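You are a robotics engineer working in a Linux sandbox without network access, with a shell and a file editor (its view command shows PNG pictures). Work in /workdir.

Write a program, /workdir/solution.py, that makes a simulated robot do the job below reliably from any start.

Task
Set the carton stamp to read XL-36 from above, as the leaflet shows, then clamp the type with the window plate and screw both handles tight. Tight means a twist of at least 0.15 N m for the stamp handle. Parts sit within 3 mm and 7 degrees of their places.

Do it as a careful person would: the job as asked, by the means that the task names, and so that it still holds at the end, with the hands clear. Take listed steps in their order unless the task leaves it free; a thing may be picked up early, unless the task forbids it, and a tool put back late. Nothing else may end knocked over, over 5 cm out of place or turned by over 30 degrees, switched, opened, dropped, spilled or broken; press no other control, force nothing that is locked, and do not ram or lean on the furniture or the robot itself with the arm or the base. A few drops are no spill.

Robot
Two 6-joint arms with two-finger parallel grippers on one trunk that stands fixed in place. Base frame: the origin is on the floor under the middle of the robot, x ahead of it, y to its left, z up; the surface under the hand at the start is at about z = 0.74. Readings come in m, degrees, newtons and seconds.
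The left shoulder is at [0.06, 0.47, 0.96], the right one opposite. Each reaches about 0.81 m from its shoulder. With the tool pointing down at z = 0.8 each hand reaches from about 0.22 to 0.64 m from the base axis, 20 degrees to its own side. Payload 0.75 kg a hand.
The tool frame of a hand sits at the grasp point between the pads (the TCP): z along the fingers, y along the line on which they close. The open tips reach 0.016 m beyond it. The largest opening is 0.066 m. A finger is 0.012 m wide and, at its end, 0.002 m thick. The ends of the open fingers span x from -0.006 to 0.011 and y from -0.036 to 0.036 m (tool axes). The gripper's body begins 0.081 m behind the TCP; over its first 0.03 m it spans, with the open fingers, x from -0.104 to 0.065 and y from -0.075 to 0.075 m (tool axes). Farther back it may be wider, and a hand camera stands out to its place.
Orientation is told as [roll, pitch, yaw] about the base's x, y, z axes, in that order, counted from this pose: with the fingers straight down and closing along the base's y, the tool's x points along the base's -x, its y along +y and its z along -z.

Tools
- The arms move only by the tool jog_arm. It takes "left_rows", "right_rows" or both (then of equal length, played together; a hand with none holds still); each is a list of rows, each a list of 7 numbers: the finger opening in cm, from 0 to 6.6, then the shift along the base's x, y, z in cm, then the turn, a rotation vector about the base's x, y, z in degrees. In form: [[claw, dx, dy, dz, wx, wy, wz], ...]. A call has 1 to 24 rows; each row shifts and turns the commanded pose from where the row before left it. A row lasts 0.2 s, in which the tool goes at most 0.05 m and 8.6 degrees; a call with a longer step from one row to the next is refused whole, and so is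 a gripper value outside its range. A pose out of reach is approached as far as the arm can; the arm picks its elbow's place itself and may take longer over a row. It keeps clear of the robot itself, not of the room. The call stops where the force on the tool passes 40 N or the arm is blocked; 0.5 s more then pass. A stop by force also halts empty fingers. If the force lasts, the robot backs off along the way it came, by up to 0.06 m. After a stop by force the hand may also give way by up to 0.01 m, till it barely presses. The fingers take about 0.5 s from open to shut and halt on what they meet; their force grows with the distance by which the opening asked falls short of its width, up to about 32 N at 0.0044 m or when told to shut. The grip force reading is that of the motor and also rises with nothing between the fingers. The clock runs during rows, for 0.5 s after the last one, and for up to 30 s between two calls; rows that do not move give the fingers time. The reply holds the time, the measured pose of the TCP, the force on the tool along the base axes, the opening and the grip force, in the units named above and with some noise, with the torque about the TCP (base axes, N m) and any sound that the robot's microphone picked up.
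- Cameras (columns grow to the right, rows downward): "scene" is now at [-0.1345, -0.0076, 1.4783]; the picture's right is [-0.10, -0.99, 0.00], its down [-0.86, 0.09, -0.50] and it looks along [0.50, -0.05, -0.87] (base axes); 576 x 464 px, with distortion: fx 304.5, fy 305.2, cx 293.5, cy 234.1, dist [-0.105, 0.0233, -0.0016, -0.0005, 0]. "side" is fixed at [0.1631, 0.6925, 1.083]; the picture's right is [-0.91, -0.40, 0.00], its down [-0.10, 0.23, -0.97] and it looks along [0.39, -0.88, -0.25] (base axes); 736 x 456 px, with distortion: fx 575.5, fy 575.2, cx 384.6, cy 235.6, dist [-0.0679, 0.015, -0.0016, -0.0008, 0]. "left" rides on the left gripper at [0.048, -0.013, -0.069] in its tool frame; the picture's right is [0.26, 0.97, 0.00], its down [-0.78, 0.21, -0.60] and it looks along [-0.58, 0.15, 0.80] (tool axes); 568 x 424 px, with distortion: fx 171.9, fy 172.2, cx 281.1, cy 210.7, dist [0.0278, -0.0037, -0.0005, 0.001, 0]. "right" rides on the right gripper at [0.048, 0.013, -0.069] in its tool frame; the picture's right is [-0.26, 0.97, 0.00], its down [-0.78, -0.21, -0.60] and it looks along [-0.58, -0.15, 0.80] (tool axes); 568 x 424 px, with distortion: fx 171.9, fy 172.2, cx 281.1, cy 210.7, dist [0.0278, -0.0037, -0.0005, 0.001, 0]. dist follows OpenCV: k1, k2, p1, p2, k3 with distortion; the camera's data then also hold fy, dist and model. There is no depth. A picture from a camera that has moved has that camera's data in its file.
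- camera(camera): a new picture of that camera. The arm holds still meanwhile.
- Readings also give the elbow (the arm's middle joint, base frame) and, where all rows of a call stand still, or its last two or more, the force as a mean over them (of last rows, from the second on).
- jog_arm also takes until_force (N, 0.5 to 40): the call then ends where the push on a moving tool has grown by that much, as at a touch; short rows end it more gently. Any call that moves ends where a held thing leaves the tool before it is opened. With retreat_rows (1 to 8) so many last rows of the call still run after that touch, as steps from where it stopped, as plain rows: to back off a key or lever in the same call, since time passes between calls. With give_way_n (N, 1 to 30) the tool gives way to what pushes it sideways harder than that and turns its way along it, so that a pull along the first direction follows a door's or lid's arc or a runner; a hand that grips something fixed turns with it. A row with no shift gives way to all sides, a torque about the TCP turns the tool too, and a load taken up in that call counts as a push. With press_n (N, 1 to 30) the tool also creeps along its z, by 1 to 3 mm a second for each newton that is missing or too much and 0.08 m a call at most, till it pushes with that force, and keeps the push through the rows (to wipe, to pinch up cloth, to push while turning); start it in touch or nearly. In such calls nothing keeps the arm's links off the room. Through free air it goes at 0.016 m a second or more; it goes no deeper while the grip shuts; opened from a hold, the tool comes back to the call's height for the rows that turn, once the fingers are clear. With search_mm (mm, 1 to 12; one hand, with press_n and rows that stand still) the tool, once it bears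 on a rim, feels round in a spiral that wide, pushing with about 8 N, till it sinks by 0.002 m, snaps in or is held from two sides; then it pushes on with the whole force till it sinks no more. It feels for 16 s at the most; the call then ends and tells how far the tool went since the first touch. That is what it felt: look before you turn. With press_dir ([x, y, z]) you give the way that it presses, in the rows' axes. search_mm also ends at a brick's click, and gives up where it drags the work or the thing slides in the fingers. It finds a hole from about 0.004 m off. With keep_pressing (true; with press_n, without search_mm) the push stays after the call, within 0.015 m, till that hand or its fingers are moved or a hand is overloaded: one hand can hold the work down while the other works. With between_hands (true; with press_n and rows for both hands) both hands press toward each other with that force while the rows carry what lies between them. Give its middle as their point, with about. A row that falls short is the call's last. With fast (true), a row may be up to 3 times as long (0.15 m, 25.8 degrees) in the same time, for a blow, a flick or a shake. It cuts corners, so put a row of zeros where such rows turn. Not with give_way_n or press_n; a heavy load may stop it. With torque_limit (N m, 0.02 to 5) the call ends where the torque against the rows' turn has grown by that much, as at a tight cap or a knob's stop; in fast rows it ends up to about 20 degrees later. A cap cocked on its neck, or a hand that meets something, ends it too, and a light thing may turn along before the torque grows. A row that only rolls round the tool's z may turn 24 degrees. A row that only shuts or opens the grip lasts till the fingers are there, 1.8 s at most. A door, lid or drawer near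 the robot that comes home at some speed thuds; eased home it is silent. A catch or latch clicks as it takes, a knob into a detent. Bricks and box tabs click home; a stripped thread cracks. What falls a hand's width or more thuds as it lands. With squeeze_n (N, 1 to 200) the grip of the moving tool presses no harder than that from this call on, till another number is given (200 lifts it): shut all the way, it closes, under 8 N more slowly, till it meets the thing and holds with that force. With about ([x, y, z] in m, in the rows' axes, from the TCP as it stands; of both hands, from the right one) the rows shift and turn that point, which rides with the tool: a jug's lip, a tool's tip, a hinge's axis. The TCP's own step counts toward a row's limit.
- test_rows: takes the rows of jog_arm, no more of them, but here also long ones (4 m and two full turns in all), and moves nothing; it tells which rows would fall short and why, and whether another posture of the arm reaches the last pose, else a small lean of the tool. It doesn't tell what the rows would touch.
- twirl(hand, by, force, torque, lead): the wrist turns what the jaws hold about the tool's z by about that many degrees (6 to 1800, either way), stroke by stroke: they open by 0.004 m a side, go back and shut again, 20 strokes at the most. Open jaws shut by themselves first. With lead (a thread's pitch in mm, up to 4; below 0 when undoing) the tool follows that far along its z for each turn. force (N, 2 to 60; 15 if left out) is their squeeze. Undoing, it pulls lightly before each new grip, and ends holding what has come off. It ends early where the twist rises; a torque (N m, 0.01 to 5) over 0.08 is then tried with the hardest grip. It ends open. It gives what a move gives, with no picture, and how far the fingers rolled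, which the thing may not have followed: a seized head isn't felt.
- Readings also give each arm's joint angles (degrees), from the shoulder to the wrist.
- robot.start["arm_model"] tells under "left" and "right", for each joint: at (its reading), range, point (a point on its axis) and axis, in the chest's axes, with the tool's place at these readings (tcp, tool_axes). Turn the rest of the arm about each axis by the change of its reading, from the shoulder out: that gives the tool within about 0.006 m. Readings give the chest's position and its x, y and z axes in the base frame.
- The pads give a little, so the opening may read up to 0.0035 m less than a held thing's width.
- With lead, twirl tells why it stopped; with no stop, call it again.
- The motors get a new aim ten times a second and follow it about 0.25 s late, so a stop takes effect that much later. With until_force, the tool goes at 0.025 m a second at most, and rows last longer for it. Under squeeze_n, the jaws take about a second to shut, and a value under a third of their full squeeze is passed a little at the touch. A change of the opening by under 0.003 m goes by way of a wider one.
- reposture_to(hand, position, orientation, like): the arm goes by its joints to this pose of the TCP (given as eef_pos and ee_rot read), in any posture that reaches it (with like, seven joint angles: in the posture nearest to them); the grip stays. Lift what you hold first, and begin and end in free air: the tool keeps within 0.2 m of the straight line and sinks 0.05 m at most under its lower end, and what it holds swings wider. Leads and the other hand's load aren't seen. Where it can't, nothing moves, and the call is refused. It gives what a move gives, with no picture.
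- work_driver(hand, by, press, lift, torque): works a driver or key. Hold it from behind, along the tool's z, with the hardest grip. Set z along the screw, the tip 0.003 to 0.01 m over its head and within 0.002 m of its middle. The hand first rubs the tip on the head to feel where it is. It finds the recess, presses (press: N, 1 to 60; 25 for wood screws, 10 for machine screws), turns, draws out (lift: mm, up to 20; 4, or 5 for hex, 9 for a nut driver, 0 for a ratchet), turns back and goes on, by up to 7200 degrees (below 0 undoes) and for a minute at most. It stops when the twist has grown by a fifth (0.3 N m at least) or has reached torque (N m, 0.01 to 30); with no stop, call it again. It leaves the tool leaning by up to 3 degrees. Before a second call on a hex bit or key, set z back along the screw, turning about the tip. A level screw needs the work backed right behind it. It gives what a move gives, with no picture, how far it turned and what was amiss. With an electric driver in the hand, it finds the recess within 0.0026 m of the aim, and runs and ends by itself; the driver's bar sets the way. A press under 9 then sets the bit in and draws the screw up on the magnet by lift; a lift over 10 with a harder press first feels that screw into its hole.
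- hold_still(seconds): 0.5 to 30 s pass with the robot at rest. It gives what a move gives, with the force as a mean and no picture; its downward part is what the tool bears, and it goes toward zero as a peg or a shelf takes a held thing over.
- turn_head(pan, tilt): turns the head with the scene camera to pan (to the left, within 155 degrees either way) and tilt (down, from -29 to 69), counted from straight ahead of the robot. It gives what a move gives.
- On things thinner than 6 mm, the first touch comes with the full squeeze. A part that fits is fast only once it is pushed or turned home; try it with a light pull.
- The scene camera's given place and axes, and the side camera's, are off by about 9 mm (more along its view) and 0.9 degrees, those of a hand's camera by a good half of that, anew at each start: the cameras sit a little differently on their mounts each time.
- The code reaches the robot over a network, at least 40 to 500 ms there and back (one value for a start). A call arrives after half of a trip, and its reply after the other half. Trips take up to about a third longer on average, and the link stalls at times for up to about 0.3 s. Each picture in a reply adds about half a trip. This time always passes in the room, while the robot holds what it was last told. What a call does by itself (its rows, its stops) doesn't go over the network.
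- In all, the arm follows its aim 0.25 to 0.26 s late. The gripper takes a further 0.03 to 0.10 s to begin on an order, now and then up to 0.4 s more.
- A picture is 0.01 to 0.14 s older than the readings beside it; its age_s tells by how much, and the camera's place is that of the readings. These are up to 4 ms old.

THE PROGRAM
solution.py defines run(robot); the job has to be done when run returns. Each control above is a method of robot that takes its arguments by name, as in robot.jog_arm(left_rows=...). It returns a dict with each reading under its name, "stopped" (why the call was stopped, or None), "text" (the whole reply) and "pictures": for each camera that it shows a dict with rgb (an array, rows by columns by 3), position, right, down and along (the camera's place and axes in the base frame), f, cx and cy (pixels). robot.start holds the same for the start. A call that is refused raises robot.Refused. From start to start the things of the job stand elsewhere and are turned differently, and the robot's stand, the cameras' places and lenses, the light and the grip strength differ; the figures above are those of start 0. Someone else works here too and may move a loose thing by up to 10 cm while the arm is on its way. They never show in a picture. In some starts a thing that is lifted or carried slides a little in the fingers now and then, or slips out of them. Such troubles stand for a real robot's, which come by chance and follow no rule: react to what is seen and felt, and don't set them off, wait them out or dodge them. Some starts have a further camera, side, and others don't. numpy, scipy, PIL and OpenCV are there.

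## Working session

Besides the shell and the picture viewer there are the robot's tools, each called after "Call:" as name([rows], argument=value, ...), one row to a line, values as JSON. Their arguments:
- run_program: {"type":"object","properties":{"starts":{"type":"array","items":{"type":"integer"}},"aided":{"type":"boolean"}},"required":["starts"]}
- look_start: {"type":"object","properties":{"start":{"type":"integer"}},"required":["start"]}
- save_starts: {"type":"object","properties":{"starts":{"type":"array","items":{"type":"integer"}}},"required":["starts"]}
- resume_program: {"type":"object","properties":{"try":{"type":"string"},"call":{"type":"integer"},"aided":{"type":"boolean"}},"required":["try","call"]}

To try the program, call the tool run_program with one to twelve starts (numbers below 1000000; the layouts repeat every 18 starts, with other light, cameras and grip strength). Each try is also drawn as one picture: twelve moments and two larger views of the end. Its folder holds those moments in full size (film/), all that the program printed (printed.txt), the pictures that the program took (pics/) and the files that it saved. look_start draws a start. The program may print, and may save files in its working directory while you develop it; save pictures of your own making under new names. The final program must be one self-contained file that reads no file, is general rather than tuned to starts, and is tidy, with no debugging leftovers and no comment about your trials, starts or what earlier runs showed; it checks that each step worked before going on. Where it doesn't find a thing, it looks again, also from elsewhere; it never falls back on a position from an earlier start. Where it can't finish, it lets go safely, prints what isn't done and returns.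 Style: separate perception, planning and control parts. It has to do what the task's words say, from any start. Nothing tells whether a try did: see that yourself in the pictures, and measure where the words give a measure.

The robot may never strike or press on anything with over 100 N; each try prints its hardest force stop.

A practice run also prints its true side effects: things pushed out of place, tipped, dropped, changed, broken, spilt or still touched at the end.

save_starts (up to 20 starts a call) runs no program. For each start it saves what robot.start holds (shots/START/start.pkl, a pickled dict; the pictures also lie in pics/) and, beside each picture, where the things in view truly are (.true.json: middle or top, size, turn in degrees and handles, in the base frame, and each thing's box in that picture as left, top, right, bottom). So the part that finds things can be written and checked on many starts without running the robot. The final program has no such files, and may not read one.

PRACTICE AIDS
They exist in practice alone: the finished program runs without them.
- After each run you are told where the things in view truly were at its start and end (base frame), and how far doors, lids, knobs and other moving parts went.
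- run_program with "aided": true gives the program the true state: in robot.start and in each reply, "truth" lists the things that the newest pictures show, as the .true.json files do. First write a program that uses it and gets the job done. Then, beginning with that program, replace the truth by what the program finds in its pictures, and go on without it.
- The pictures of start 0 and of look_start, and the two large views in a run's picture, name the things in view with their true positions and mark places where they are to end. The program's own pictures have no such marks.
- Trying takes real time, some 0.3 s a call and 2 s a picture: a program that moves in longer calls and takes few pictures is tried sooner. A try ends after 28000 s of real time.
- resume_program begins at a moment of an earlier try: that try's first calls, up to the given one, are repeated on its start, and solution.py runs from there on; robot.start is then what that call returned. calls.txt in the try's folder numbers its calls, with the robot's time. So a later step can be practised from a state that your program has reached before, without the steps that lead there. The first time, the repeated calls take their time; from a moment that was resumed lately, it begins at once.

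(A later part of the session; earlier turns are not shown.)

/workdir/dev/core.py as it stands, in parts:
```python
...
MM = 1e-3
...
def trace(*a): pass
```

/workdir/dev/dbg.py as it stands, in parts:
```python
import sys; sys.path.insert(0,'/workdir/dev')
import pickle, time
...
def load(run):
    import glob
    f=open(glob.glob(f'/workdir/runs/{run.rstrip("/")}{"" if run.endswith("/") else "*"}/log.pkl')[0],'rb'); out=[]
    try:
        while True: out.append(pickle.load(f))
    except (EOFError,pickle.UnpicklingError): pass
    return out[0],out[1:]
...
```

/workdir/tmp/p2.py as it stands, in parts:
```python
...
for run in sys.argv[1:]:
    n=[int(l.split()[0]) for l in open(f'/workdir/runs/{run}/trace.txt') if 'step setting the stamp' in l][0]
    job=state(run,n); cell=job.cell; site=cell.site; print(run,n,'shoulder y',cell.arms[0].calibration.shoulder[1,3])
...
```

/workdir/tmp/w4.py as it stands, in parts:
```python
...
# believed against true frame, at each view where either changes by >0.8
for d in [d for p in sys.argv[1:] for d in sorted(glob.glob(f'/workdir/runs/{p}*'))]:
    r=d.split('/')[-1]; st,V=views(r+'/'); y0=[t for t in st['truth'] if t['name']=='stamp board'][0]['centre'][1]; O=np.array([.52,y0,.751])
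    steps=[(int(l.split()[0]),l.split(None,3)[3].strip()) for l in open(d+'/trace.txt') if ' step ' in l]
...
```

```bash
cd /workdir && grep " look " runs/031_start305/trace.txt | grep -v TRUE | cut -c12- | tail -5; cat > tmp/b2.py <<'E'
import sys,glob,re; sys.path.insert(0,'/workdir/dev')
from dbg import *
np.set_printoptions(precision=1)
for d in [d for p in sys.argv[1:] for d in sorted(glob.glob(f'/workdir/runs/{p}*'))]:
    r=d.split('/')[-1]; st,log=load(r+'/'); b0=[t for t in st['truth'] if t['name']=='stamp board'][0]
    B=[t for l in log for t in l[2].get('truth') or [] if t['name']=='stamp board']
    G=[];on=False
    for l in open(d+'/trace.txt'):
        on=on or 'step screwing' in l
        if 'step setting the stamp' in l: break
        if on and ' look ' in l and 'True' in l: G.append(np.array(l[l.index('[')+1:l.index(']')].split(),float)[:3])
    if G: print(r[4:],'board end',(np.array(B[-1]['centre'])-b0['centre'])[:2]/MM,B[-1]['yaw']+90,'resid max',abs(np.array(G)).max(0),'mean last',np.mean(G[-6:],0))
E
python tmp/b2.py 029 030
```

```text
look 3 r True [-0.  -0.7  0.  -0.   0.2  0.1]
look 4 r True [-0.  -0.5  0.3 -0.1  0.2  0. ]
look 5 r True [-0.3 -1.1  0.1 -0.   0.2  0. ]
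look 6 r True [-0.5 -1.6 -0.1 -0.   0.1  0. ]
look 7 r True [-0.3 -1.9  0.1 -0.   0.2  0.1]
start193 board end [ 1. -1.] 0.0 resid max [0.5 0.7 0.5] mean last [-0.2 -0.2 -0.1]
start194 board end [1. 0.] 0.0 resid max [0.9 0.4 0.4] mean last [-0.6 -0.2  0. ]
start195 board end [1. 0.] 0.0 resid max [0.8 0.5 0.5] mean last [-0.4  0.1 -0. ]
start196 board end [1. 0.] 0.0 resid max [0.7 0.5 0.4] mean last [-0.2 -0.1 -0.1]
start197 board end [2. 2.] 0.0 resid max [0.6 0.5 0.4] mean last [-0.2 -0.3 -0.1]
start198 board end [ 1. -1.] 0.0 resid max [1.1 0.7 0.4] mean last [-0.5 -0.   0.1]
start200 board end [1. 1.] 0.0 resid max [1.  0.7 0.5] mean last [-0.5 -0.6  0.1]
start201 board end [2. 0.] 0.0 resid max [0.5 0.5 0.4] mean last [-0.4 -0.4 -0.1]
start207 board end [1. 0.] 0.0 resid max [1.  0.6 0.5] mean last [-0.6 -0.3  0.1]
start208 board end [1. 0.] 0.0 resid max [1.  0.4 0.4] mean last [-0.6  0.   0.1]
start300 board end [1. 0.] 0.0 resid max [0.6 0.4 0.3] mean last [-0.4 -0.1  0.1]
start304 board end [ 1. -1.] 0.0 resid max [0.6 0.5 0.3] mean last [-0.3 -0.2  0.1]
start305 board end [1. 2.] 0.0 resid max [1.  0.8 0.4] mean last [-0.2 -0.4  0.1]
start306 board end [ 1. -1.] 0.0 resid max [1.  0.7 0.4] mean last [-0.6  0.   0.2]
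start307 board end [2. 0.] 0.0 resid max [0.6 0.7 0.4] mean last [-0.4 -0.6  0.1]
```

```bash
cd /workdir; wc -l src/*.py; cat src/i_job.py
```

```text
   163 src/a_base.py
   461 src/b_models.py
   341 src/c_vision.py
   384 src/d_parts.py
   135 src/e_motion.py
   259 src/f_planner.py
   200 src/g_control.py
   350 src/h_workcell.py
   211 src/i_job.py
  2504 total
# ======================================================================================
# The job
# ======================================================================================

class Job:
    """Sets the types, lays the plate on them and screws the handles down.

    Places are poses in the axes of the stamp frame, so they follow it when it is moved.
    """

    SNUG, TIGHT = 0.1, 0.31
    SEARCH = np.array([(0, 0), (-1, 0), (1, 0), (0, -1), (0, 1), (-2, 0), (2, 0)]) * 1.3 * MM
    MISHAPS_PER_STEP = 8

    def __init__(self, robot):
        self.cell, self.setbacks = Workcell(robot), (Trouble, robot.Refused)
        self.avoided, self.done = [], 0

    def steps(self):
        """The steps of the job in their order, each with its name."""
        steps = [("finding the stamp", self.cell.get_ready)]
        edge = SLOT_LENGTH / 2
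        for shape in TYPES:
            place = shift((edge - shape.width / 2) * Y) @ spin(Z, -np.pi / 2)
            steps.append((f"setting the type {shape.name}", partial(self.install, shape, place, self.set_type)))
            edge -= shape.width + 0.15 * MM
        steps.append(("laying the window plate", partial(self.install, PLATE, shift(TYPE_TOP * Z), self.lay_plate)))
        studs = {"left": STUD_Y, "right": -STUD_Y}
        steps += [(f"fitting the {side} handle", partial(self.fitted_handle, studs[side])) for side in studs]
        for side, grade, twist in (("left", "down", 0), ("right", "down", 0),
                                   ("right", "snug", self.SNUG), ("left", "snug", self.SNUG),
                                   ("left", "tight", self.TIGHT), ("right", "tight", self.TIGHT)):
            steps.append((f"screwing the {side} handle {grade}", partial(self.screw, studs[side], twist)))
        return steps + [("setting the stamp back where it stood", self.straighten)]

    def carry_out(self):
        """Takes the steps in their order, and leaves the hands open and clear whatever happens."""
        steps = self.steps()
        try:
            for name, step in steps[self.done:]:
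                trace("step", name)
                self.persist(step)
                self.done, self.avoided, self.cell.site.upsets = self.done + 1, [], 0
        except (Lost, *self.setbacks) as trouble:
            print(f"Stopped because {trouble}. Not done: {'; '.join(name for name, _ in steps[self.done:])}.")
        try:
            self.persist(self.cell.stand_clear)
        except self.setbacks as trouble:
            print(f"The hands are not clear because {trouble}.")

    def persist(self, step):
        """Takes a step; after a mishap it frees the hand and begins the step again."""
        for mishaps in itertools.count():
            try:
                if mishaps:
                    self.cell.recover()
                return step()
            except self.setbacks as trouble:
                trace("mishap", trouble)
                if mishaps == self.MISHAPS_PER_STEP:
                    raise

    def install(self, shape, place, seat):
        """Brings the part of a shape to its place, by as many regrasps as that needs."""
        cell = self.cell
        for _ in range(16):
            part = cell.find(shape)
            frame = cell.site.frame
            if shape not in TYPES and part.lies_at(frame @ place, 3 * MM):
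                return cell.site.seat(part)
            goal = frame @ shift(3 * MM * Z * (shape is PLATE)) @ place
            part, move = plan_move(cell.arms, cell.site, part, goal, self.avoided)
            trace("move", part.shape.name, move.arm.name, move.final, part.centre / MM, part.stands, move.target[:3, 3] / MM)
            self.avoided.append((move.arm, move.source @ move.grasp))
            if not cell.pick(part, move):
                self.avoided.pop()
            elif move.final:
                return seat(shift(place[:3, 3]) @ turn_of(invert(frame) @ move.target))
            else:
                self.avoided.clear()
                left = cell.set_down(move.target)
                left.inspected = left.visited = part.stands and move.square
        raise Trouble(f"the {shape.name} does not get to its place")

    def enter(self, place, rim, spread, offsets, approach=np.zeros(2)):
        """Brings the foot of the held part just past a rim of this height, trying some offsets from its place."""
        cell, hold = self.cell, self.cell.hold

        def at(height, offset):
            return cell.site.frame @ shift(np.r_[offset, height - place[2, 3]]) @ place

        def check_hold():
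            cell.look(take_stock=False)
            trusted = hold.seen and not (hold.slid and hold.shape is HANDLE)
            if not (trusted and cell.can_place(at(max(place[2, 3], rim - 14 * MM), approach))):
                raise Trouble(f"the {hold.shape.name} sits badly in the fingers")

        cell.go_over(hold.arm, at(place[2, 3], approach) @ hold.grasp)
        check_hold()
        hold.move(at(rim + 5 * MM, approach), 0.05)
        check_hold()
        for offset in offsets:
            hold.settle(at(rim + 3 * MM, offset), spread)
            trace("aligned", gap(hold.part.pose, at(rim + 3 * MM, offset)) / spreads(1, 1))
            hold.move(at(rim - 5.5 * MM, offset), 0.012, free=False)
            trace("lowered", gap(hold.part.pose, at(rim, 0 * offset)) / spreads(1, 1))
            check_hold()
            foot = hold.shape.corners[hold.shape.corners[:, 2] == 0]
            trace("foot", carry(hold.part.pose, foot)[:, 2].max() / MM - rim / MM)
            if carry(hold.part.pose, foot)[:, 2].max() < rim - 2.2 * MM:
                return
            hold.move(at(rim + 4 * MM, offset), 0.02)
        raise Trouble(f"the {hold.shape.name} does not go in")

    def find_in_place(self, part, slack):
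        """Looks for a part of the stamp, twice if need be; gives its fit, or None, and whether it is in place."""
        cell, site, fit = self.cell, self.cell.site, None
        for look in (partial(cell.look, take_stock=False), partial(cell.look_at, part.centre, 0.13)):
            view = look()
            others = [other for other in site.seated if other is not part]
            fit = view and find_seated(part, view, site.screens(others)) or fit
            if fit and (abs(gap(fit.pose, part.pose, part.centre)) < slack).all():
                return fit, True
        return fit, False

    def accept(self, place, slack):
        """Lets go of the held part and checks that it sits in its place."""
        site, part = self.cell.site, self.cell.release()
        part.pose = site.frame @ place
        site.seated.append(part)
        fit, in_place = self.find_in_place(part, slack)
        if fit and not (in_place and part.shape is HANDLE):
            part.pose = fit.pose
        part.inspected = part.visited = True
        if not in_place:
            site.seated.remove(part)
            site.loose += [part] if fit else []
            raise Trouble(f"the {part.shape.name} is not in its place")

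    def set_type(self, place):
        """Lowers the held type into the slot with some room and slides it up to the one before."""
        hold, site = self.cell.hold, self.cell.site
        room = min((place[1, 3] - hold.shape.width / 2 + SLOT_LENGTH / 2) / 2, 4 * MM)
        entry = shift(-room * Y) @ place
        self.enter(entry, FRAME_TOP, spreads((0.5, 0.5 if room < 2 * MM else 1.2, 1.8), 1), self.SEARCH,
                   (0, room - 4 * MM))
        hold.move(site.frame @ shift(0.5 * MM * Z) @ entry, 0.03, free=False)
        hold.move(site.frame @ shift([0, 2 * MM if room > 2 * MM else 0, -MM]) @ place, 0.015, free=False)
        trace("slid", gap(hold.part.pose, site.frame @ place) / spreads(1, 1))
        self.accept(place, spreads((2, 2.5, 2), 5))

    def lay_plate(self, place):
        """Threads the held plate on both studs and lets it down on the types."""
        hold, site = self.cell.hold, self.cell.site
        self.enter(place, STUD_TOP, spreads((0.4, 0.4, 1.8), (0.5, 1, 0.25)), self.SEARCH)
        hold.move(site.frame @ shift(3 * MM * Z) @ place, 0.02, free=False)
        trace("plate down", gap(hold.part.pose, site.frame @ place) / spreads(1, 1))
        self.accept(place, spreads(2, (1.5, 4, 3)))

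    def fit_handle(self, place):
        """Puts the held handle on its stud; it lets go only if the thread is felt to bear it."""
        hold, site = self.cell.hold, self.cell.site
        backward = -unit((place @ hold.grasp)[:2, 2])
        offsets = self.SEARCH @ np.array([backward, backward[::-1] * (-1, 1)])
        self.enter(place, STUD_TOP, spreads((0.4, 0.4, 1.8), (1.2, 1.2, 5)), offsets)
        hold.move(site.frame @ shift(-5 * MM * Z) @ place, 0.012, free=False)
        trace("handle down", gap(hold.part.pose, site.frame @ place) / spreads(1, 1))
        if abs(hold.part.pose[2, 3] - THREAD_START) > 3 * MM:
            raise Trouble("the handle is not on its stud")
        hold.arm.relax()
        self.accept(shift(place[:3, 3]), spreads((2.5, 2.5, 3), (8, 8, 180)))

    def fitted_handle(self, stud):
        """The handle on a stud; one is put there unless a look shows one, which may have fallen on it."""
        site = self.cell.site
        if site.upsets and not site.handle_on(stud):
            site.seated.append(Part(HANDLE, site.frame @ shift([0, stud, THREAD_START])))
        handle = site.handle_on(stud)
        if handle and not handle.inspected:
            handle.inspected = self.find_in_place(handle, np.inf)[1]
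            if not handle.inspected:
                site.seated.remove(handle)
        if not site.handle_on(stud):
            self.install(HANDLE, shift([0, stud, THREAD_START]), self.fit_handle)
        return site.handle_on(stud)

    def screw(self, stud, twist):
        """Spins a handle down until it nearly meets the plate, then turns it on to the twist, if any."""
        screwing = Screwing(self.cell, self.fitted_handle(stud))
        screwing.run_down(PLATE_TOP + 0.3 * MM)
        if twist:
            screwing.tighten(twist)

    def straighten(self):
        """Pushes the loose stamp back to where it stood, if it has wandered under the strokes."""
        cell, site = self.cell, self.cell.site
        for _ in range(8):
            cell.look_at(carry(site.frame, FRAME_TOP * Z), 0.17)
            stud = max(both(STUD_Y), key=lambda stud: np.linalg.norm(site.way_home(stud)))
            way = site.way_home(stud)
            trace("off", *[site.way_home(stud)[:2] / MM for stud in both(STUD_Y)])
            if np.linalg.norm(way) < 2 * MM:
                return
            axis = X if abs(way[0]) > abs(way[1]) else Y
            spot = -np.sign(way * axis) * FRAME.HALF_SIZE + (1.1 * stud * Y if axis is X else 0) + FRAME_TOP / 2 * Z
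            cell.push_frame(carry(site.frame, spot), way * axis)
        raise Trouble("the stamp does not slide back")


def run(robot):
    Job(robot).carry_out()
```

```bash
cd /workdir; cat src/h_workcell.py; cat dev/ed.py; cat dev/inj.py; cat dev/t.py
```

```text
# ======================================================================================
# Control: looking, picking up and setting down
# ======================================================================================

class Workcell:
    """Both arms at the board. One works at a time while the other is parked."""

    PARKED = np.array([5, -10, 105, 0, 85, 5]) * DEG
    HEAD_POSES = [(0, 50), (0, 58), (-15, 50), (15, 50), (0, 42)]
    FIRST_LOOKS = [(-0.03, 0.08, 0.27), (-0.06, 0.17, 0.2), (0, 0.03, 0.19), (0.02, 0.13, 0.23), (-0.07, 0.05, 0.21)]
    OVERVIEWS = [(-0.12, 0), (0.08, 0), (-0.15, -0.2), (0.08, -0.25), (-0.05, -0.38), (-0.22, -0.35),
                 (-0.15, 0.2), (0.1, 0.25), (-0.03, 0.38), (-0.24, 0)]

    def __init__(self, robot):
        self.robot = robot
        self.arms = [Arm(robot, name) for name in ("left", "right")]
        self.site = self.active = self.hold = None
        self.last_seen = {}

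    def get_ready(self):
        """Finds the board, calibrates both arms on it and takes stock of the parts."""
        for arm in self.arms:
            arm.reposture(self.PARKED)
        for pan, tilt in self.HEAD_POSES:
            self.robot.turn_head(pan=pan, tilt=tilt)
            board = find_board(View(self.robot.camera(camera="scene")["pictures"]["scene"]))
            if board is not None:
                break
        else:
            raise Trouble("the stamp is not in sight")
        self.site = Site(board)
        for arm in self.arms:
            arm.calibration = Calibration(arm.chain, invert(board) @ arm.shoulder, arm.mount)
        for arm in self.arms:
            self._calibrate(arm)

    def _calibrate(self, arm):
        shots, calibration = [], arm.calibration
        for x, y, distance in self.FIRST_LOOKS:
            tool = viewpoint(arm, self.site.solids(), np.array([x, -y * arm.chain.sign, 0]), distance)
            if tool is not None:
                self.go(arm, tool)
                shots.append((arm.picture(), arm.joints))
            if len(shots) < 3 or not calibration.learn_mount([view for view, _ in shots], arm.opening):
                continue
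            located = []
            for view, joints in shots * 2:
                self._cover(arm, view)
                calibration.forget(joints)
                located.append(calibration.locate(view, joints, self.site.landmarks, screens_of(self.site.loose)))
            good = [view for (view, _), found in zip(shots, located[len(shots):]) if found]
            if len(good) >= 3:
                for view in good:
                    self.site.update(view)
                trace("calibrated", arm.name, len(shots), calibration.errors[:6] / DEG, calibration.errors[12:15] / MM)
                return
        raise Trouble(f"the {arm.name} hand's camera cannot find the stamp")

    @staticmethod
    def _cover(arm, view):
        view.cover([carry(invert(arm.calibration.mount), piece) for piece in arm.hand.in_sight(arm.opening)])

    def _load(self):
        return carry(invert(self.hold.grasp), self.hold.shape.skin) if self.hold else NO_POINTS

    def park(self):
        if self.active:
            self.go(self.active, self.active.calibration.tool(self.PARKED))
            self.active = None

    def go(self, arm, tool):
        """Takes a hand over everything to a pose in free air."""
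        if self.active is not arm:
            self.park()
        self.active = arm
        arm.travel(route(arm, self.site, tool, self._load()), 0.15 if self.hold else 0.25)

    def go_over(self, arm, tool):
        """Takes a hand to where it can come straight down to a pose."""
        self.go(arm, hovering(arm, self.site, tool, self._load()))

    def rise(self):
        """Lifts the working hand straight up, clear of everything loose."""
        arm = self.active
        arm.go(paced(arm.chain, lifting(arm, hovering(arm, self.site, arm.tool, self._load())), 0.08))

    def look(self, take_stock=True):
        """Takes a picture with the working hand and learns what it can; gives the view."""
        arm, site = self.active, self.site
        if self.hold and not self.hold.firm:
            raise Trouble(f"the {self.hold.shape.name} slipped out")
        view = arm.picture()
        self._cover(arm, view)
        held = [self.hold.part] if self.hold else []
        screens = screens_of(site.loose + site.seated + held, HALO)
        arm.calibration.glance(view, arm.joints, np.concatenate([screens, placed(FRAME.solids, site.frame)]))
        site.track_frame(view, held)
        before = arm.tool  # dev
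        located = arm.calibration.locate(view, arm.joints, site.landmarks, screens)
        trace("look", view, arm, located, gap(view.pose, before @ arm.calibration.mount) / spreads(1, 1))
        if self.hold:
            self.hold.measure(view, site.screens(site.seated))
        if take_stock:
            site.update(view, held)
        return view

    def look_at(self, target, distance, sideways=None):
        """Looks at a point with the handier of the two hands; gives the view or None."""
        def remoteness(arm):
            return np.linalg.norm((arm.calibration.shoulder[:3, 3] - target)[:2]) - 0.1 * (arm is self.active)

        for arm in sorted(self.arms, key=remoteness):
            tool = viewpoint(arm, self.site.solids(), target, distance, sideways)
            if tool is not None:
                arm.aperture = WIDEST_OPENING
                self.go(arm, tool)
                return self.look()
        return None

    def _inspect(self, part):
        """Recognises a part afresh from close by."""
        part.range, part.visited = np.inf, True
        self.look_at(part.centre, 0.125)
        for other in self.site.loose:
            if other.range < NEAR + 0.02 and np.linalg.norm(other.centre - part.centre) < 0.03:
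                other.inspected = other.visited = True

    def _candidate(self, shape):
        """Inspects the known parts that may be of this shape; gives the first that holds good, or None."""
        for _ in range(12):
            alike = [part for part in self.site.loose if part.shape.colour == shape.colour
                     and (part.inspected or not part.visited)
                     and (part.shape is shape or not (part.inspected and part.stands))]
            if not alike:
                break
            part = min(alike, key=lambda part: (not part.stands, part.shape is not shape, not part.inspected))
            if part.inspected:
                return part
            self._inspect(part)
        return None

    def find(self, shape):
        """The loose part of this shape or, if that may be it, a type that has to be stood up first."""
        targets = [np.array([x, y, 0]) for x, y in self.OVERVIEWS]
        targets = [self.last_seen[shape]] + targets if shape in self.last_seen else targets
        for distance, sideways in ((0.19, None), (0.17, -X), (0.17, Y), (0.17, -Y)):
            for target in targets:
                part = self._candidate(shape)
                if part:
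                    return part
                self.look_at(target, distance, sideways)
            for part in self.site.loose:
                part.inspected = part.visited = False
            self.site.upsets += 1
        raise Lost(f"the {shape.name} is not to be found")

    def pick(self, part, move):
        """Picks a part up, unless a last look shows that the move has to be planned anew."""
        arm, planned, tool = move.arm, part.pose, move.source @ move.grasp
        narrowest = (move.width if part.shape is PLATE else span(part, tool)) + FINGER_ROOM
        roomy = crowding(arm, self.site.solids(None if part.shape is PLATE else part), tool, narrowest + 8 * MM) < 1
        arm.aperture = min(narrowest + 8 * MM * roomy, WIDEST_OPENING)
        self.go_over(arm, tool)
        self.look()
        tool = part.pose @ invert(planned) @ tool
        if (part not in self.site.loose or np.linalg.norm(part.centre - carry(planned, part.shape.centre)) > 6 * MM
                or crowding(arm, self.site.solids(part), tool, narrowest - 2 * MM) == np.inf):
            return False
        upward = unit(Z - tool[2, 1] * tool[:3, 1])
        arm.glide(shift((15 if part.askew else 7) * MM * upward) @ tool, 0.07)
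        arm.glide(tool, 0.03)
        arm.settle(tool, Hold.PADS, spreads(1.2, 1.5), 3)
        trace("at grasp", gap(arm.tool, tool) / spreads(1, 1))
        if np.linalg.norm(gap(arm.tool, tool)[:3]) > 4.5 * MM:
            raise Trouble(f"something keeps the fingers from the {part.shape.name}")
        arm.grip(0)
        self.last_seen[part.shape] = part.centre
        hold = Hold(arm, part.shape, move.grasp, move.grasp @ invert(tool) @ arm.tool, move.width)
        trace("gripped", arm.opening / MM, move.width / MM)
        if not (hold.firm and arm.opening < narrowest - 5 * MM):
            part.inspected = part.visited = False
            raise Trouble(f"the fingers missed the {part.shape.name}")
        self.site.loose.remove(part)
        self.hold = hold
        self.rise()
        return True

    def can_place(self, pose):
        """Whether the hand can bring the part to the pose as it holds it now."""
        hold = self.hold
        return (reach_costs(hold.arm, pose[None], hold.grasp[None], 20 * DEG)[0, 0]
                + crowding(hold.arm, self.site.solids(), pose @ hold.grasp, hold.width + FINGER_ROOM - 2 * MM)) < np.inf

    def release(self):
        """Opens the fingers and lifts the hand; gives the part that it leaves."""
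        hold, part = self.hold, self.hold.part
        self.last_seen[part.shape] = part.centre
        self.hold = None
        hold.arm.grip(min(hold.arm.opening + FINGER_ROOM, WIDEST_OPENING))
        self.rise()
        return part

    def set_down(self, pose=None):
        """Sets the held part down in this pose or, failing that, wherever there is room."""
        hold = self.hold
        for _ in range(4):
            if pose is None:
                pose = plan_put_down(hold.arm, self.site, hold.part, hold.grasp, hold.width)
            if pose is None:
                break
            self.go_over(hold.arm, pose @ hold.grasp)
            self.look()
            if self.can_place(pose) and clearance(screens_of(self.site.loose), carry(pose, hold.shape.skin)) > 4 * MM:
                hold.move(shift(8 * MM * Z) @ pose, 0.07)
                hold.move(shift(-1.5 * MM * Z) @ pose, 0.02, free=False)
                trace("set down", gap(hold.part.pose, pose) / spreads(1, 1))
                part = self.release()
                part.pose = shift((part.centre - carry(pose, part.shape.centre)) * (1, 1, 0)) @ pose
                self.site.loose.append(part)
                return part
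            pose = None
        raise Trouble(f"there is no room to set the {hold.shape.name} down")

    def push_frame(self, spot, step):
        """Pushes the frame at a spot of its side by a step, with the tips of shut fingers."""
        arm, touch = plan_push(self.arms, self.site, spot, step)
        before = shift(-5 * MM * unit(step)) @ touch
        arm.aperture = 0
        self.go_over(arm, before)
        arm.glide(before, 0.05)
        arm.settle(before, Hand.TIP, spreads(1.5, 1.5), 3)
        arm.push(shift(step) @ touch)
        self.site.push_frame(spot, step)
        arm.glide(shift(step) @ before, 0.03, free=False)
        arm.adrift = True
        self.rise()

    def recover(self):
        """After a mishap: sets down what is still held and lifts the open hand."""
        arm = self.active
        if self.site:
            self.site.upsets += 1
        if self.hold and self.hold.firm:
            self.rise()
            self.set_down()
        elif arm:
            if self.hold:
                self.last_seen[self.hold.shape] = self.hold.part.centre * (1, 1, 0)
                self.hold = None
            arm.grip(min(max(arm.aperture, arm.opening + FINGER_ROOM), WIDEST_OPENING))
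            self.rise()

    def stand_clear(self):
        """Leaves both hands empty and parked."""
        self.recover()
        self.park()


class Screwing:
    """Works on a handle that sits on its stud, stroke by stroke, and keeps count of its height.

    A light squeeze spins the handle but can neither tighten nor loosen it.
    """

    OPEN = 2 * BULB_RADIUS + 18 * MM
    LIGHT_SQUEEZE = 10
    STEP = 7 * DEG
    FIRM_TWISTS = (0.12, 0.22)

    def __init__(self, cell, handle):
        self.cell, self.handle = cell, handle
        self.arm, self.grasp, self.sweep = plan_stroke(cell.arms, cell.site, handle)
        self.angle, cell.site.wanders = None, True

    def _path(self, start, end, press=0.0):
        """Postures between two angles of the stroke that press the handle down by aiming this much lower."""
        angles = np.linspace(start, end, 2 + int(abs(end - start) / (3 * DEG)))
        sinks = np.outer(press * np.minimum(angles / (20 * DEG), 1), -Z)
        tools = shift(sinks) @ self.handle.pose @ spin(Z, -angles) @ self.grasp
        return paced(self.arm.chain, self.arm.calibration.joints(tools), 0.2)

    def _take_hold(self, squeeze):
        """Grips the handle at the start of a stroke, coming from above or from the end of the last one."""
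        cell, arm = self.cell, self.arm
        if self.angle is None:
            arm.aperture = self.OPEN
            cell.go_over(arm, self.handle.pose @ self.grasp)
            cell.look(take_stock=False)
            arm.glide(self.handle.pose @ self.grasp, 0.04)
        else:
            arm.grip(self.OPEN)
            arm.go(self._path(self.angle, 0))
            cell.look(take_stock=False)
        arm.settle(self.handle.pose @ self.grasp, Hold.PADS, spreads((1.2, 1.2, 1.6), 1.5), 5)
        if np.linalg.norm(gap(arm.tool, self.handle.pose @ self.grasp)[:3]) > 4.5 * MM:
            raise Trouble("something keeps the fingers from a handle")
        arm.grip(0, squeeze)
        self.angle = 0

    def _off_axis(self):
        """How far the pads have crept from where they belong on the handle."""
        tool = self.handle.pose @ spin(Z, -self.angle) @ self.grasp
        return np.linalg.norm((carry(tool, Hold.PADS) - carry(self.arm.tool, Hold.PADS))[:2])

    def _check_hold(self):
        if abs(self.arm.opening - 2 * BULB_RADIUS + MM) > 3 * MM:
            self.handle.inspected = False
            raise Trouble("a handle is not between the fingers")

    def _turn(self, by, squeeze, press):
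        """Turns the handle by this angle, or what the stroke has left; gives the twist that it takes."""
        arm = self.arm
        if self.angle is None or self.sweep - self.angle < self.STEP or self._off_axis() > 4 * MM:
            self._take_hold(squeeze)
        self._check_hold()
        by = min(by, self.sweep - self.angle)
        path = self._path(self.angle, self.angle + by, press)
        shortly_before = path[-4] if len(path) > 3 else arm.joints
        arm.go(path, free=False)
        self.angle += by
        sunk = min(by / (2 * np.pi) * THREAD_PITCH, self.handle.pose[2, 3] - PLATE_TOP + THREAD_PITCH / 2)
        self.handle.pose = shift(-sunk * Z) @ self.handle.pose
        trace("turn", by / DEG, "z %.2f twist %.2f" % (self.handle.pose[2, 3] / MM, arm.twist(shortly_before)), arm.opening / MM, gap(arm.tool, self.handle.pose @ spin(Z, -self.angle) @ self.grasp, carry(arm.tool, Hold.PADS)) / spreads(1, 1))
        return arm.twist(shortly_before)

    def _let_go(self):
        if self.angle is not None:
            self.arm.grip(self.OPEN)
            self.arm.adrift, self.angle = True, None
            self.cell.rise()

    def run_down(self, height):
        """Spins the handle down until its foot is at this height."""
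        while self.handle.pose[2, 3] > height + 0.05 * THREAD_PITCH:
            self._turn((self.handle.pose[2, 3] - height) / THREAD_PITCH * 2 * np.pi, self.LIGHT_SQUEEZE, 5 * MM)
        self._let_go()

    def tighten(self, twist):
        """Turns the handle in small steps until it takes this twist, or stays firm while the fingers slip."""
        step = self.STEP * (1 if twist > self.FIRM_TWISTS[0] else 2)
        turn = partial(self._turn, step, Arm.FULL_SQUEEZE, 1.5 * MM)
        last, firm_steps = turn(), 0
        for _ in range(60):
            reading = turn()
            level, last = (last + reading) / 2, reading
            firm_steps += np.interp(reading, self.FIRM_TWISTS, (0, 1))
            if level > twist or reading > twist + 0.12 or firm_steps > 4.5:
                self._let_go()
                return
        raise Trouble("a handle does not come tight")
def edit(p,*pairs):
    p='/workdir/src/'+p+'.py' if '/' not in p else p
    s=open(p).read()
    for a,b in pairs:
        if isinstance(a,tuple):
            i=s.index(a[0]); assert s.count(a[0])==1,(p,a[0],s.count(a[0])); j=len(s) if a[1] is None else s.index(a[1],i); s=s[:i]+b+s[j:]
        else:
            assert s.count(a)==1,(p,a,s.count(a)); s=s.replace(a,b)
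    open(p,'w').write(s)
# dev only: emulates a part leaving the fingers, to practise the recovery
_G=None; _PLAN={}; _SEEN={}
def _jog(s,**k):
    global _G
    call=Recorder.__getattr__(s,'jog_arm')
    if _G is None:
        _G=np.random.default_rng(int(np.asarray(s.start['pictures']['scene']['rgb']).sum()))
        for name in INJECT(_G): _PLAN[name]=int(_G.choice([0,1,1,1,2]))
        trace('inject plan',_PLAN)
    h=_J[0].cell.hold
    key=next(x for x in k if x.endswith('_rows')); rows=k[key]
    if h is None or h.shape.name not in _PLAN or len(rows)<5: return call(**k)
    _PLAN[h.shape.name]-=1
    if _PLAN[h.shape.name]>=0: return call(**k)
    del _PLAN[h.shape.name]
    cut=int(_G.integers(2,len(rows)-1)); r=call(**{key:rows[:cut]})
    call(**{key:[[min(100*h.arm.opening+1.6,6.6),0,0,0,0,0,0]]*3})
    r=dict(call(**{key:[[0,0,0,0,0,0,0]]})); r['stopped']='(emulated slip)'
    h.arm._read(r); trace('INJECTED',h.shape.name,h.part.centre/MM)
    return r
Recorder.jog_arm=_jog
def INJECT(g): return [str(g.choice(['X','L','-','3','6'])),str(g.choice(['plate','plate','handle']))]
# tracing tail: trace() goes to trace.txt, views to views.pkl, job state to state_N.pkl
np.set_printoptions(precision=1,suppress=True,linewidth=220)
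import os as _os, traceback as _tb
_R=None; _F=open('trace.txt','w'); _V=[]; _J=[]; _t0=_time.time()
def trace(tag,*a):
    if tag=='look':
        v,arm=a[:2]; h=_J[0].cell.hold; site=_J[0].cell.site
        _V.append(dict(n=_R.n,pose=v.pose,tool=arm.tool,opening=arm.opening,mount=arm.calibration.mount,ok=a[2],frame=site.frame,held=h and (h.shape.name,h.part.pose),loose=[(p.shape.name,p.pose,p.range) for p in site.loose],seated=[(p.shape.name,p.pose) for p in site.seated]))
        _pickle.dump(_V,open('views.pkl','wb')); a=(len(_V)-1,arm.name[0])+a[2:]
    if tag in('step','move','mishap'): save_state()
    print(f"{_R.n:4d} {_R.last['time']:5.0f} {tag}",*[np.round(x,1) if isinstance(x,(float,np.floating)) else x for x in a],file=_F,flush=True)
_SH={s.name:s for s in [HANDLE,PLATE]+TYPES+SPARES}; _SH.update(Board=BOARD,Frame=FRAME)
_CL=('Assembly','Job','Workcell','Arm','Chain','Calibration','Site','Part','Hold','Landmarks','Outline')
class _P(_pickle.Pickler):
    def persistent_id(s,o):
        if o is _R: return 'robot'
        if o is _R.Refused: return 'refused'
        if isinstance(o,Shape): return 'shape'+o.name
        if o is BOARD or o is FRAME: return 'shape'+type(o).__name__
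        if isinstance(o,Hand): return 'hand%d'%(o is _J[0].cell.arms[1].hand)
        if isinstance(o,dict) and 'pictures' in o: return 'reply'
        if o is Trouble: return 'trouble'
class _U(_pickle.Unpickler):
    def persistent_load(s,k): return _R if k=='robot' else Trouble if k=='trouble' else _R.Refused if k=='refused' else _R.start if k=='reply' else Hand(1 if k=='hand1' else -1) if k[:4]=='hand' else _SH[k[5:]]
    def find_class(s,m,n): return globals()[n] if n in _CL else super().find_class(m,n)
def save_state():
    import sys,types
    m=sys.modules.setdefault(Job.__module__,types.ModuleType(Job.__module__))
    for k in _CL: setattr(m,k,globals()[k])
    _P(open(f'state_{_R.n}.pkl','wb')).dump(_J[0])
_run=run; _init=Job.__init__
def _job_init(s,robot): _init(s,robot); _J.append(s)
Job.__init__=_job_init
def resume(path):
    job=_U(open(path,'rb')).load(); _J.append(job); return job
def run(robot):
    global _R
    _R=Recorder(robot)
    try: (main if 'main' in globals() else _run)(_R)
    except Exception: print(_tb.format_exc()[-900:]); print(_tb.format_exc(),file=_F,flush=True)
    L=open('trace.txt').read().splitlines()
    print('calls',_R.n,'sim',_R.last['time'],'real %.0f'%(_time.time()-_t0),'mishaps',[l[11:70] for l in L if ' mishap ' in l])
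```

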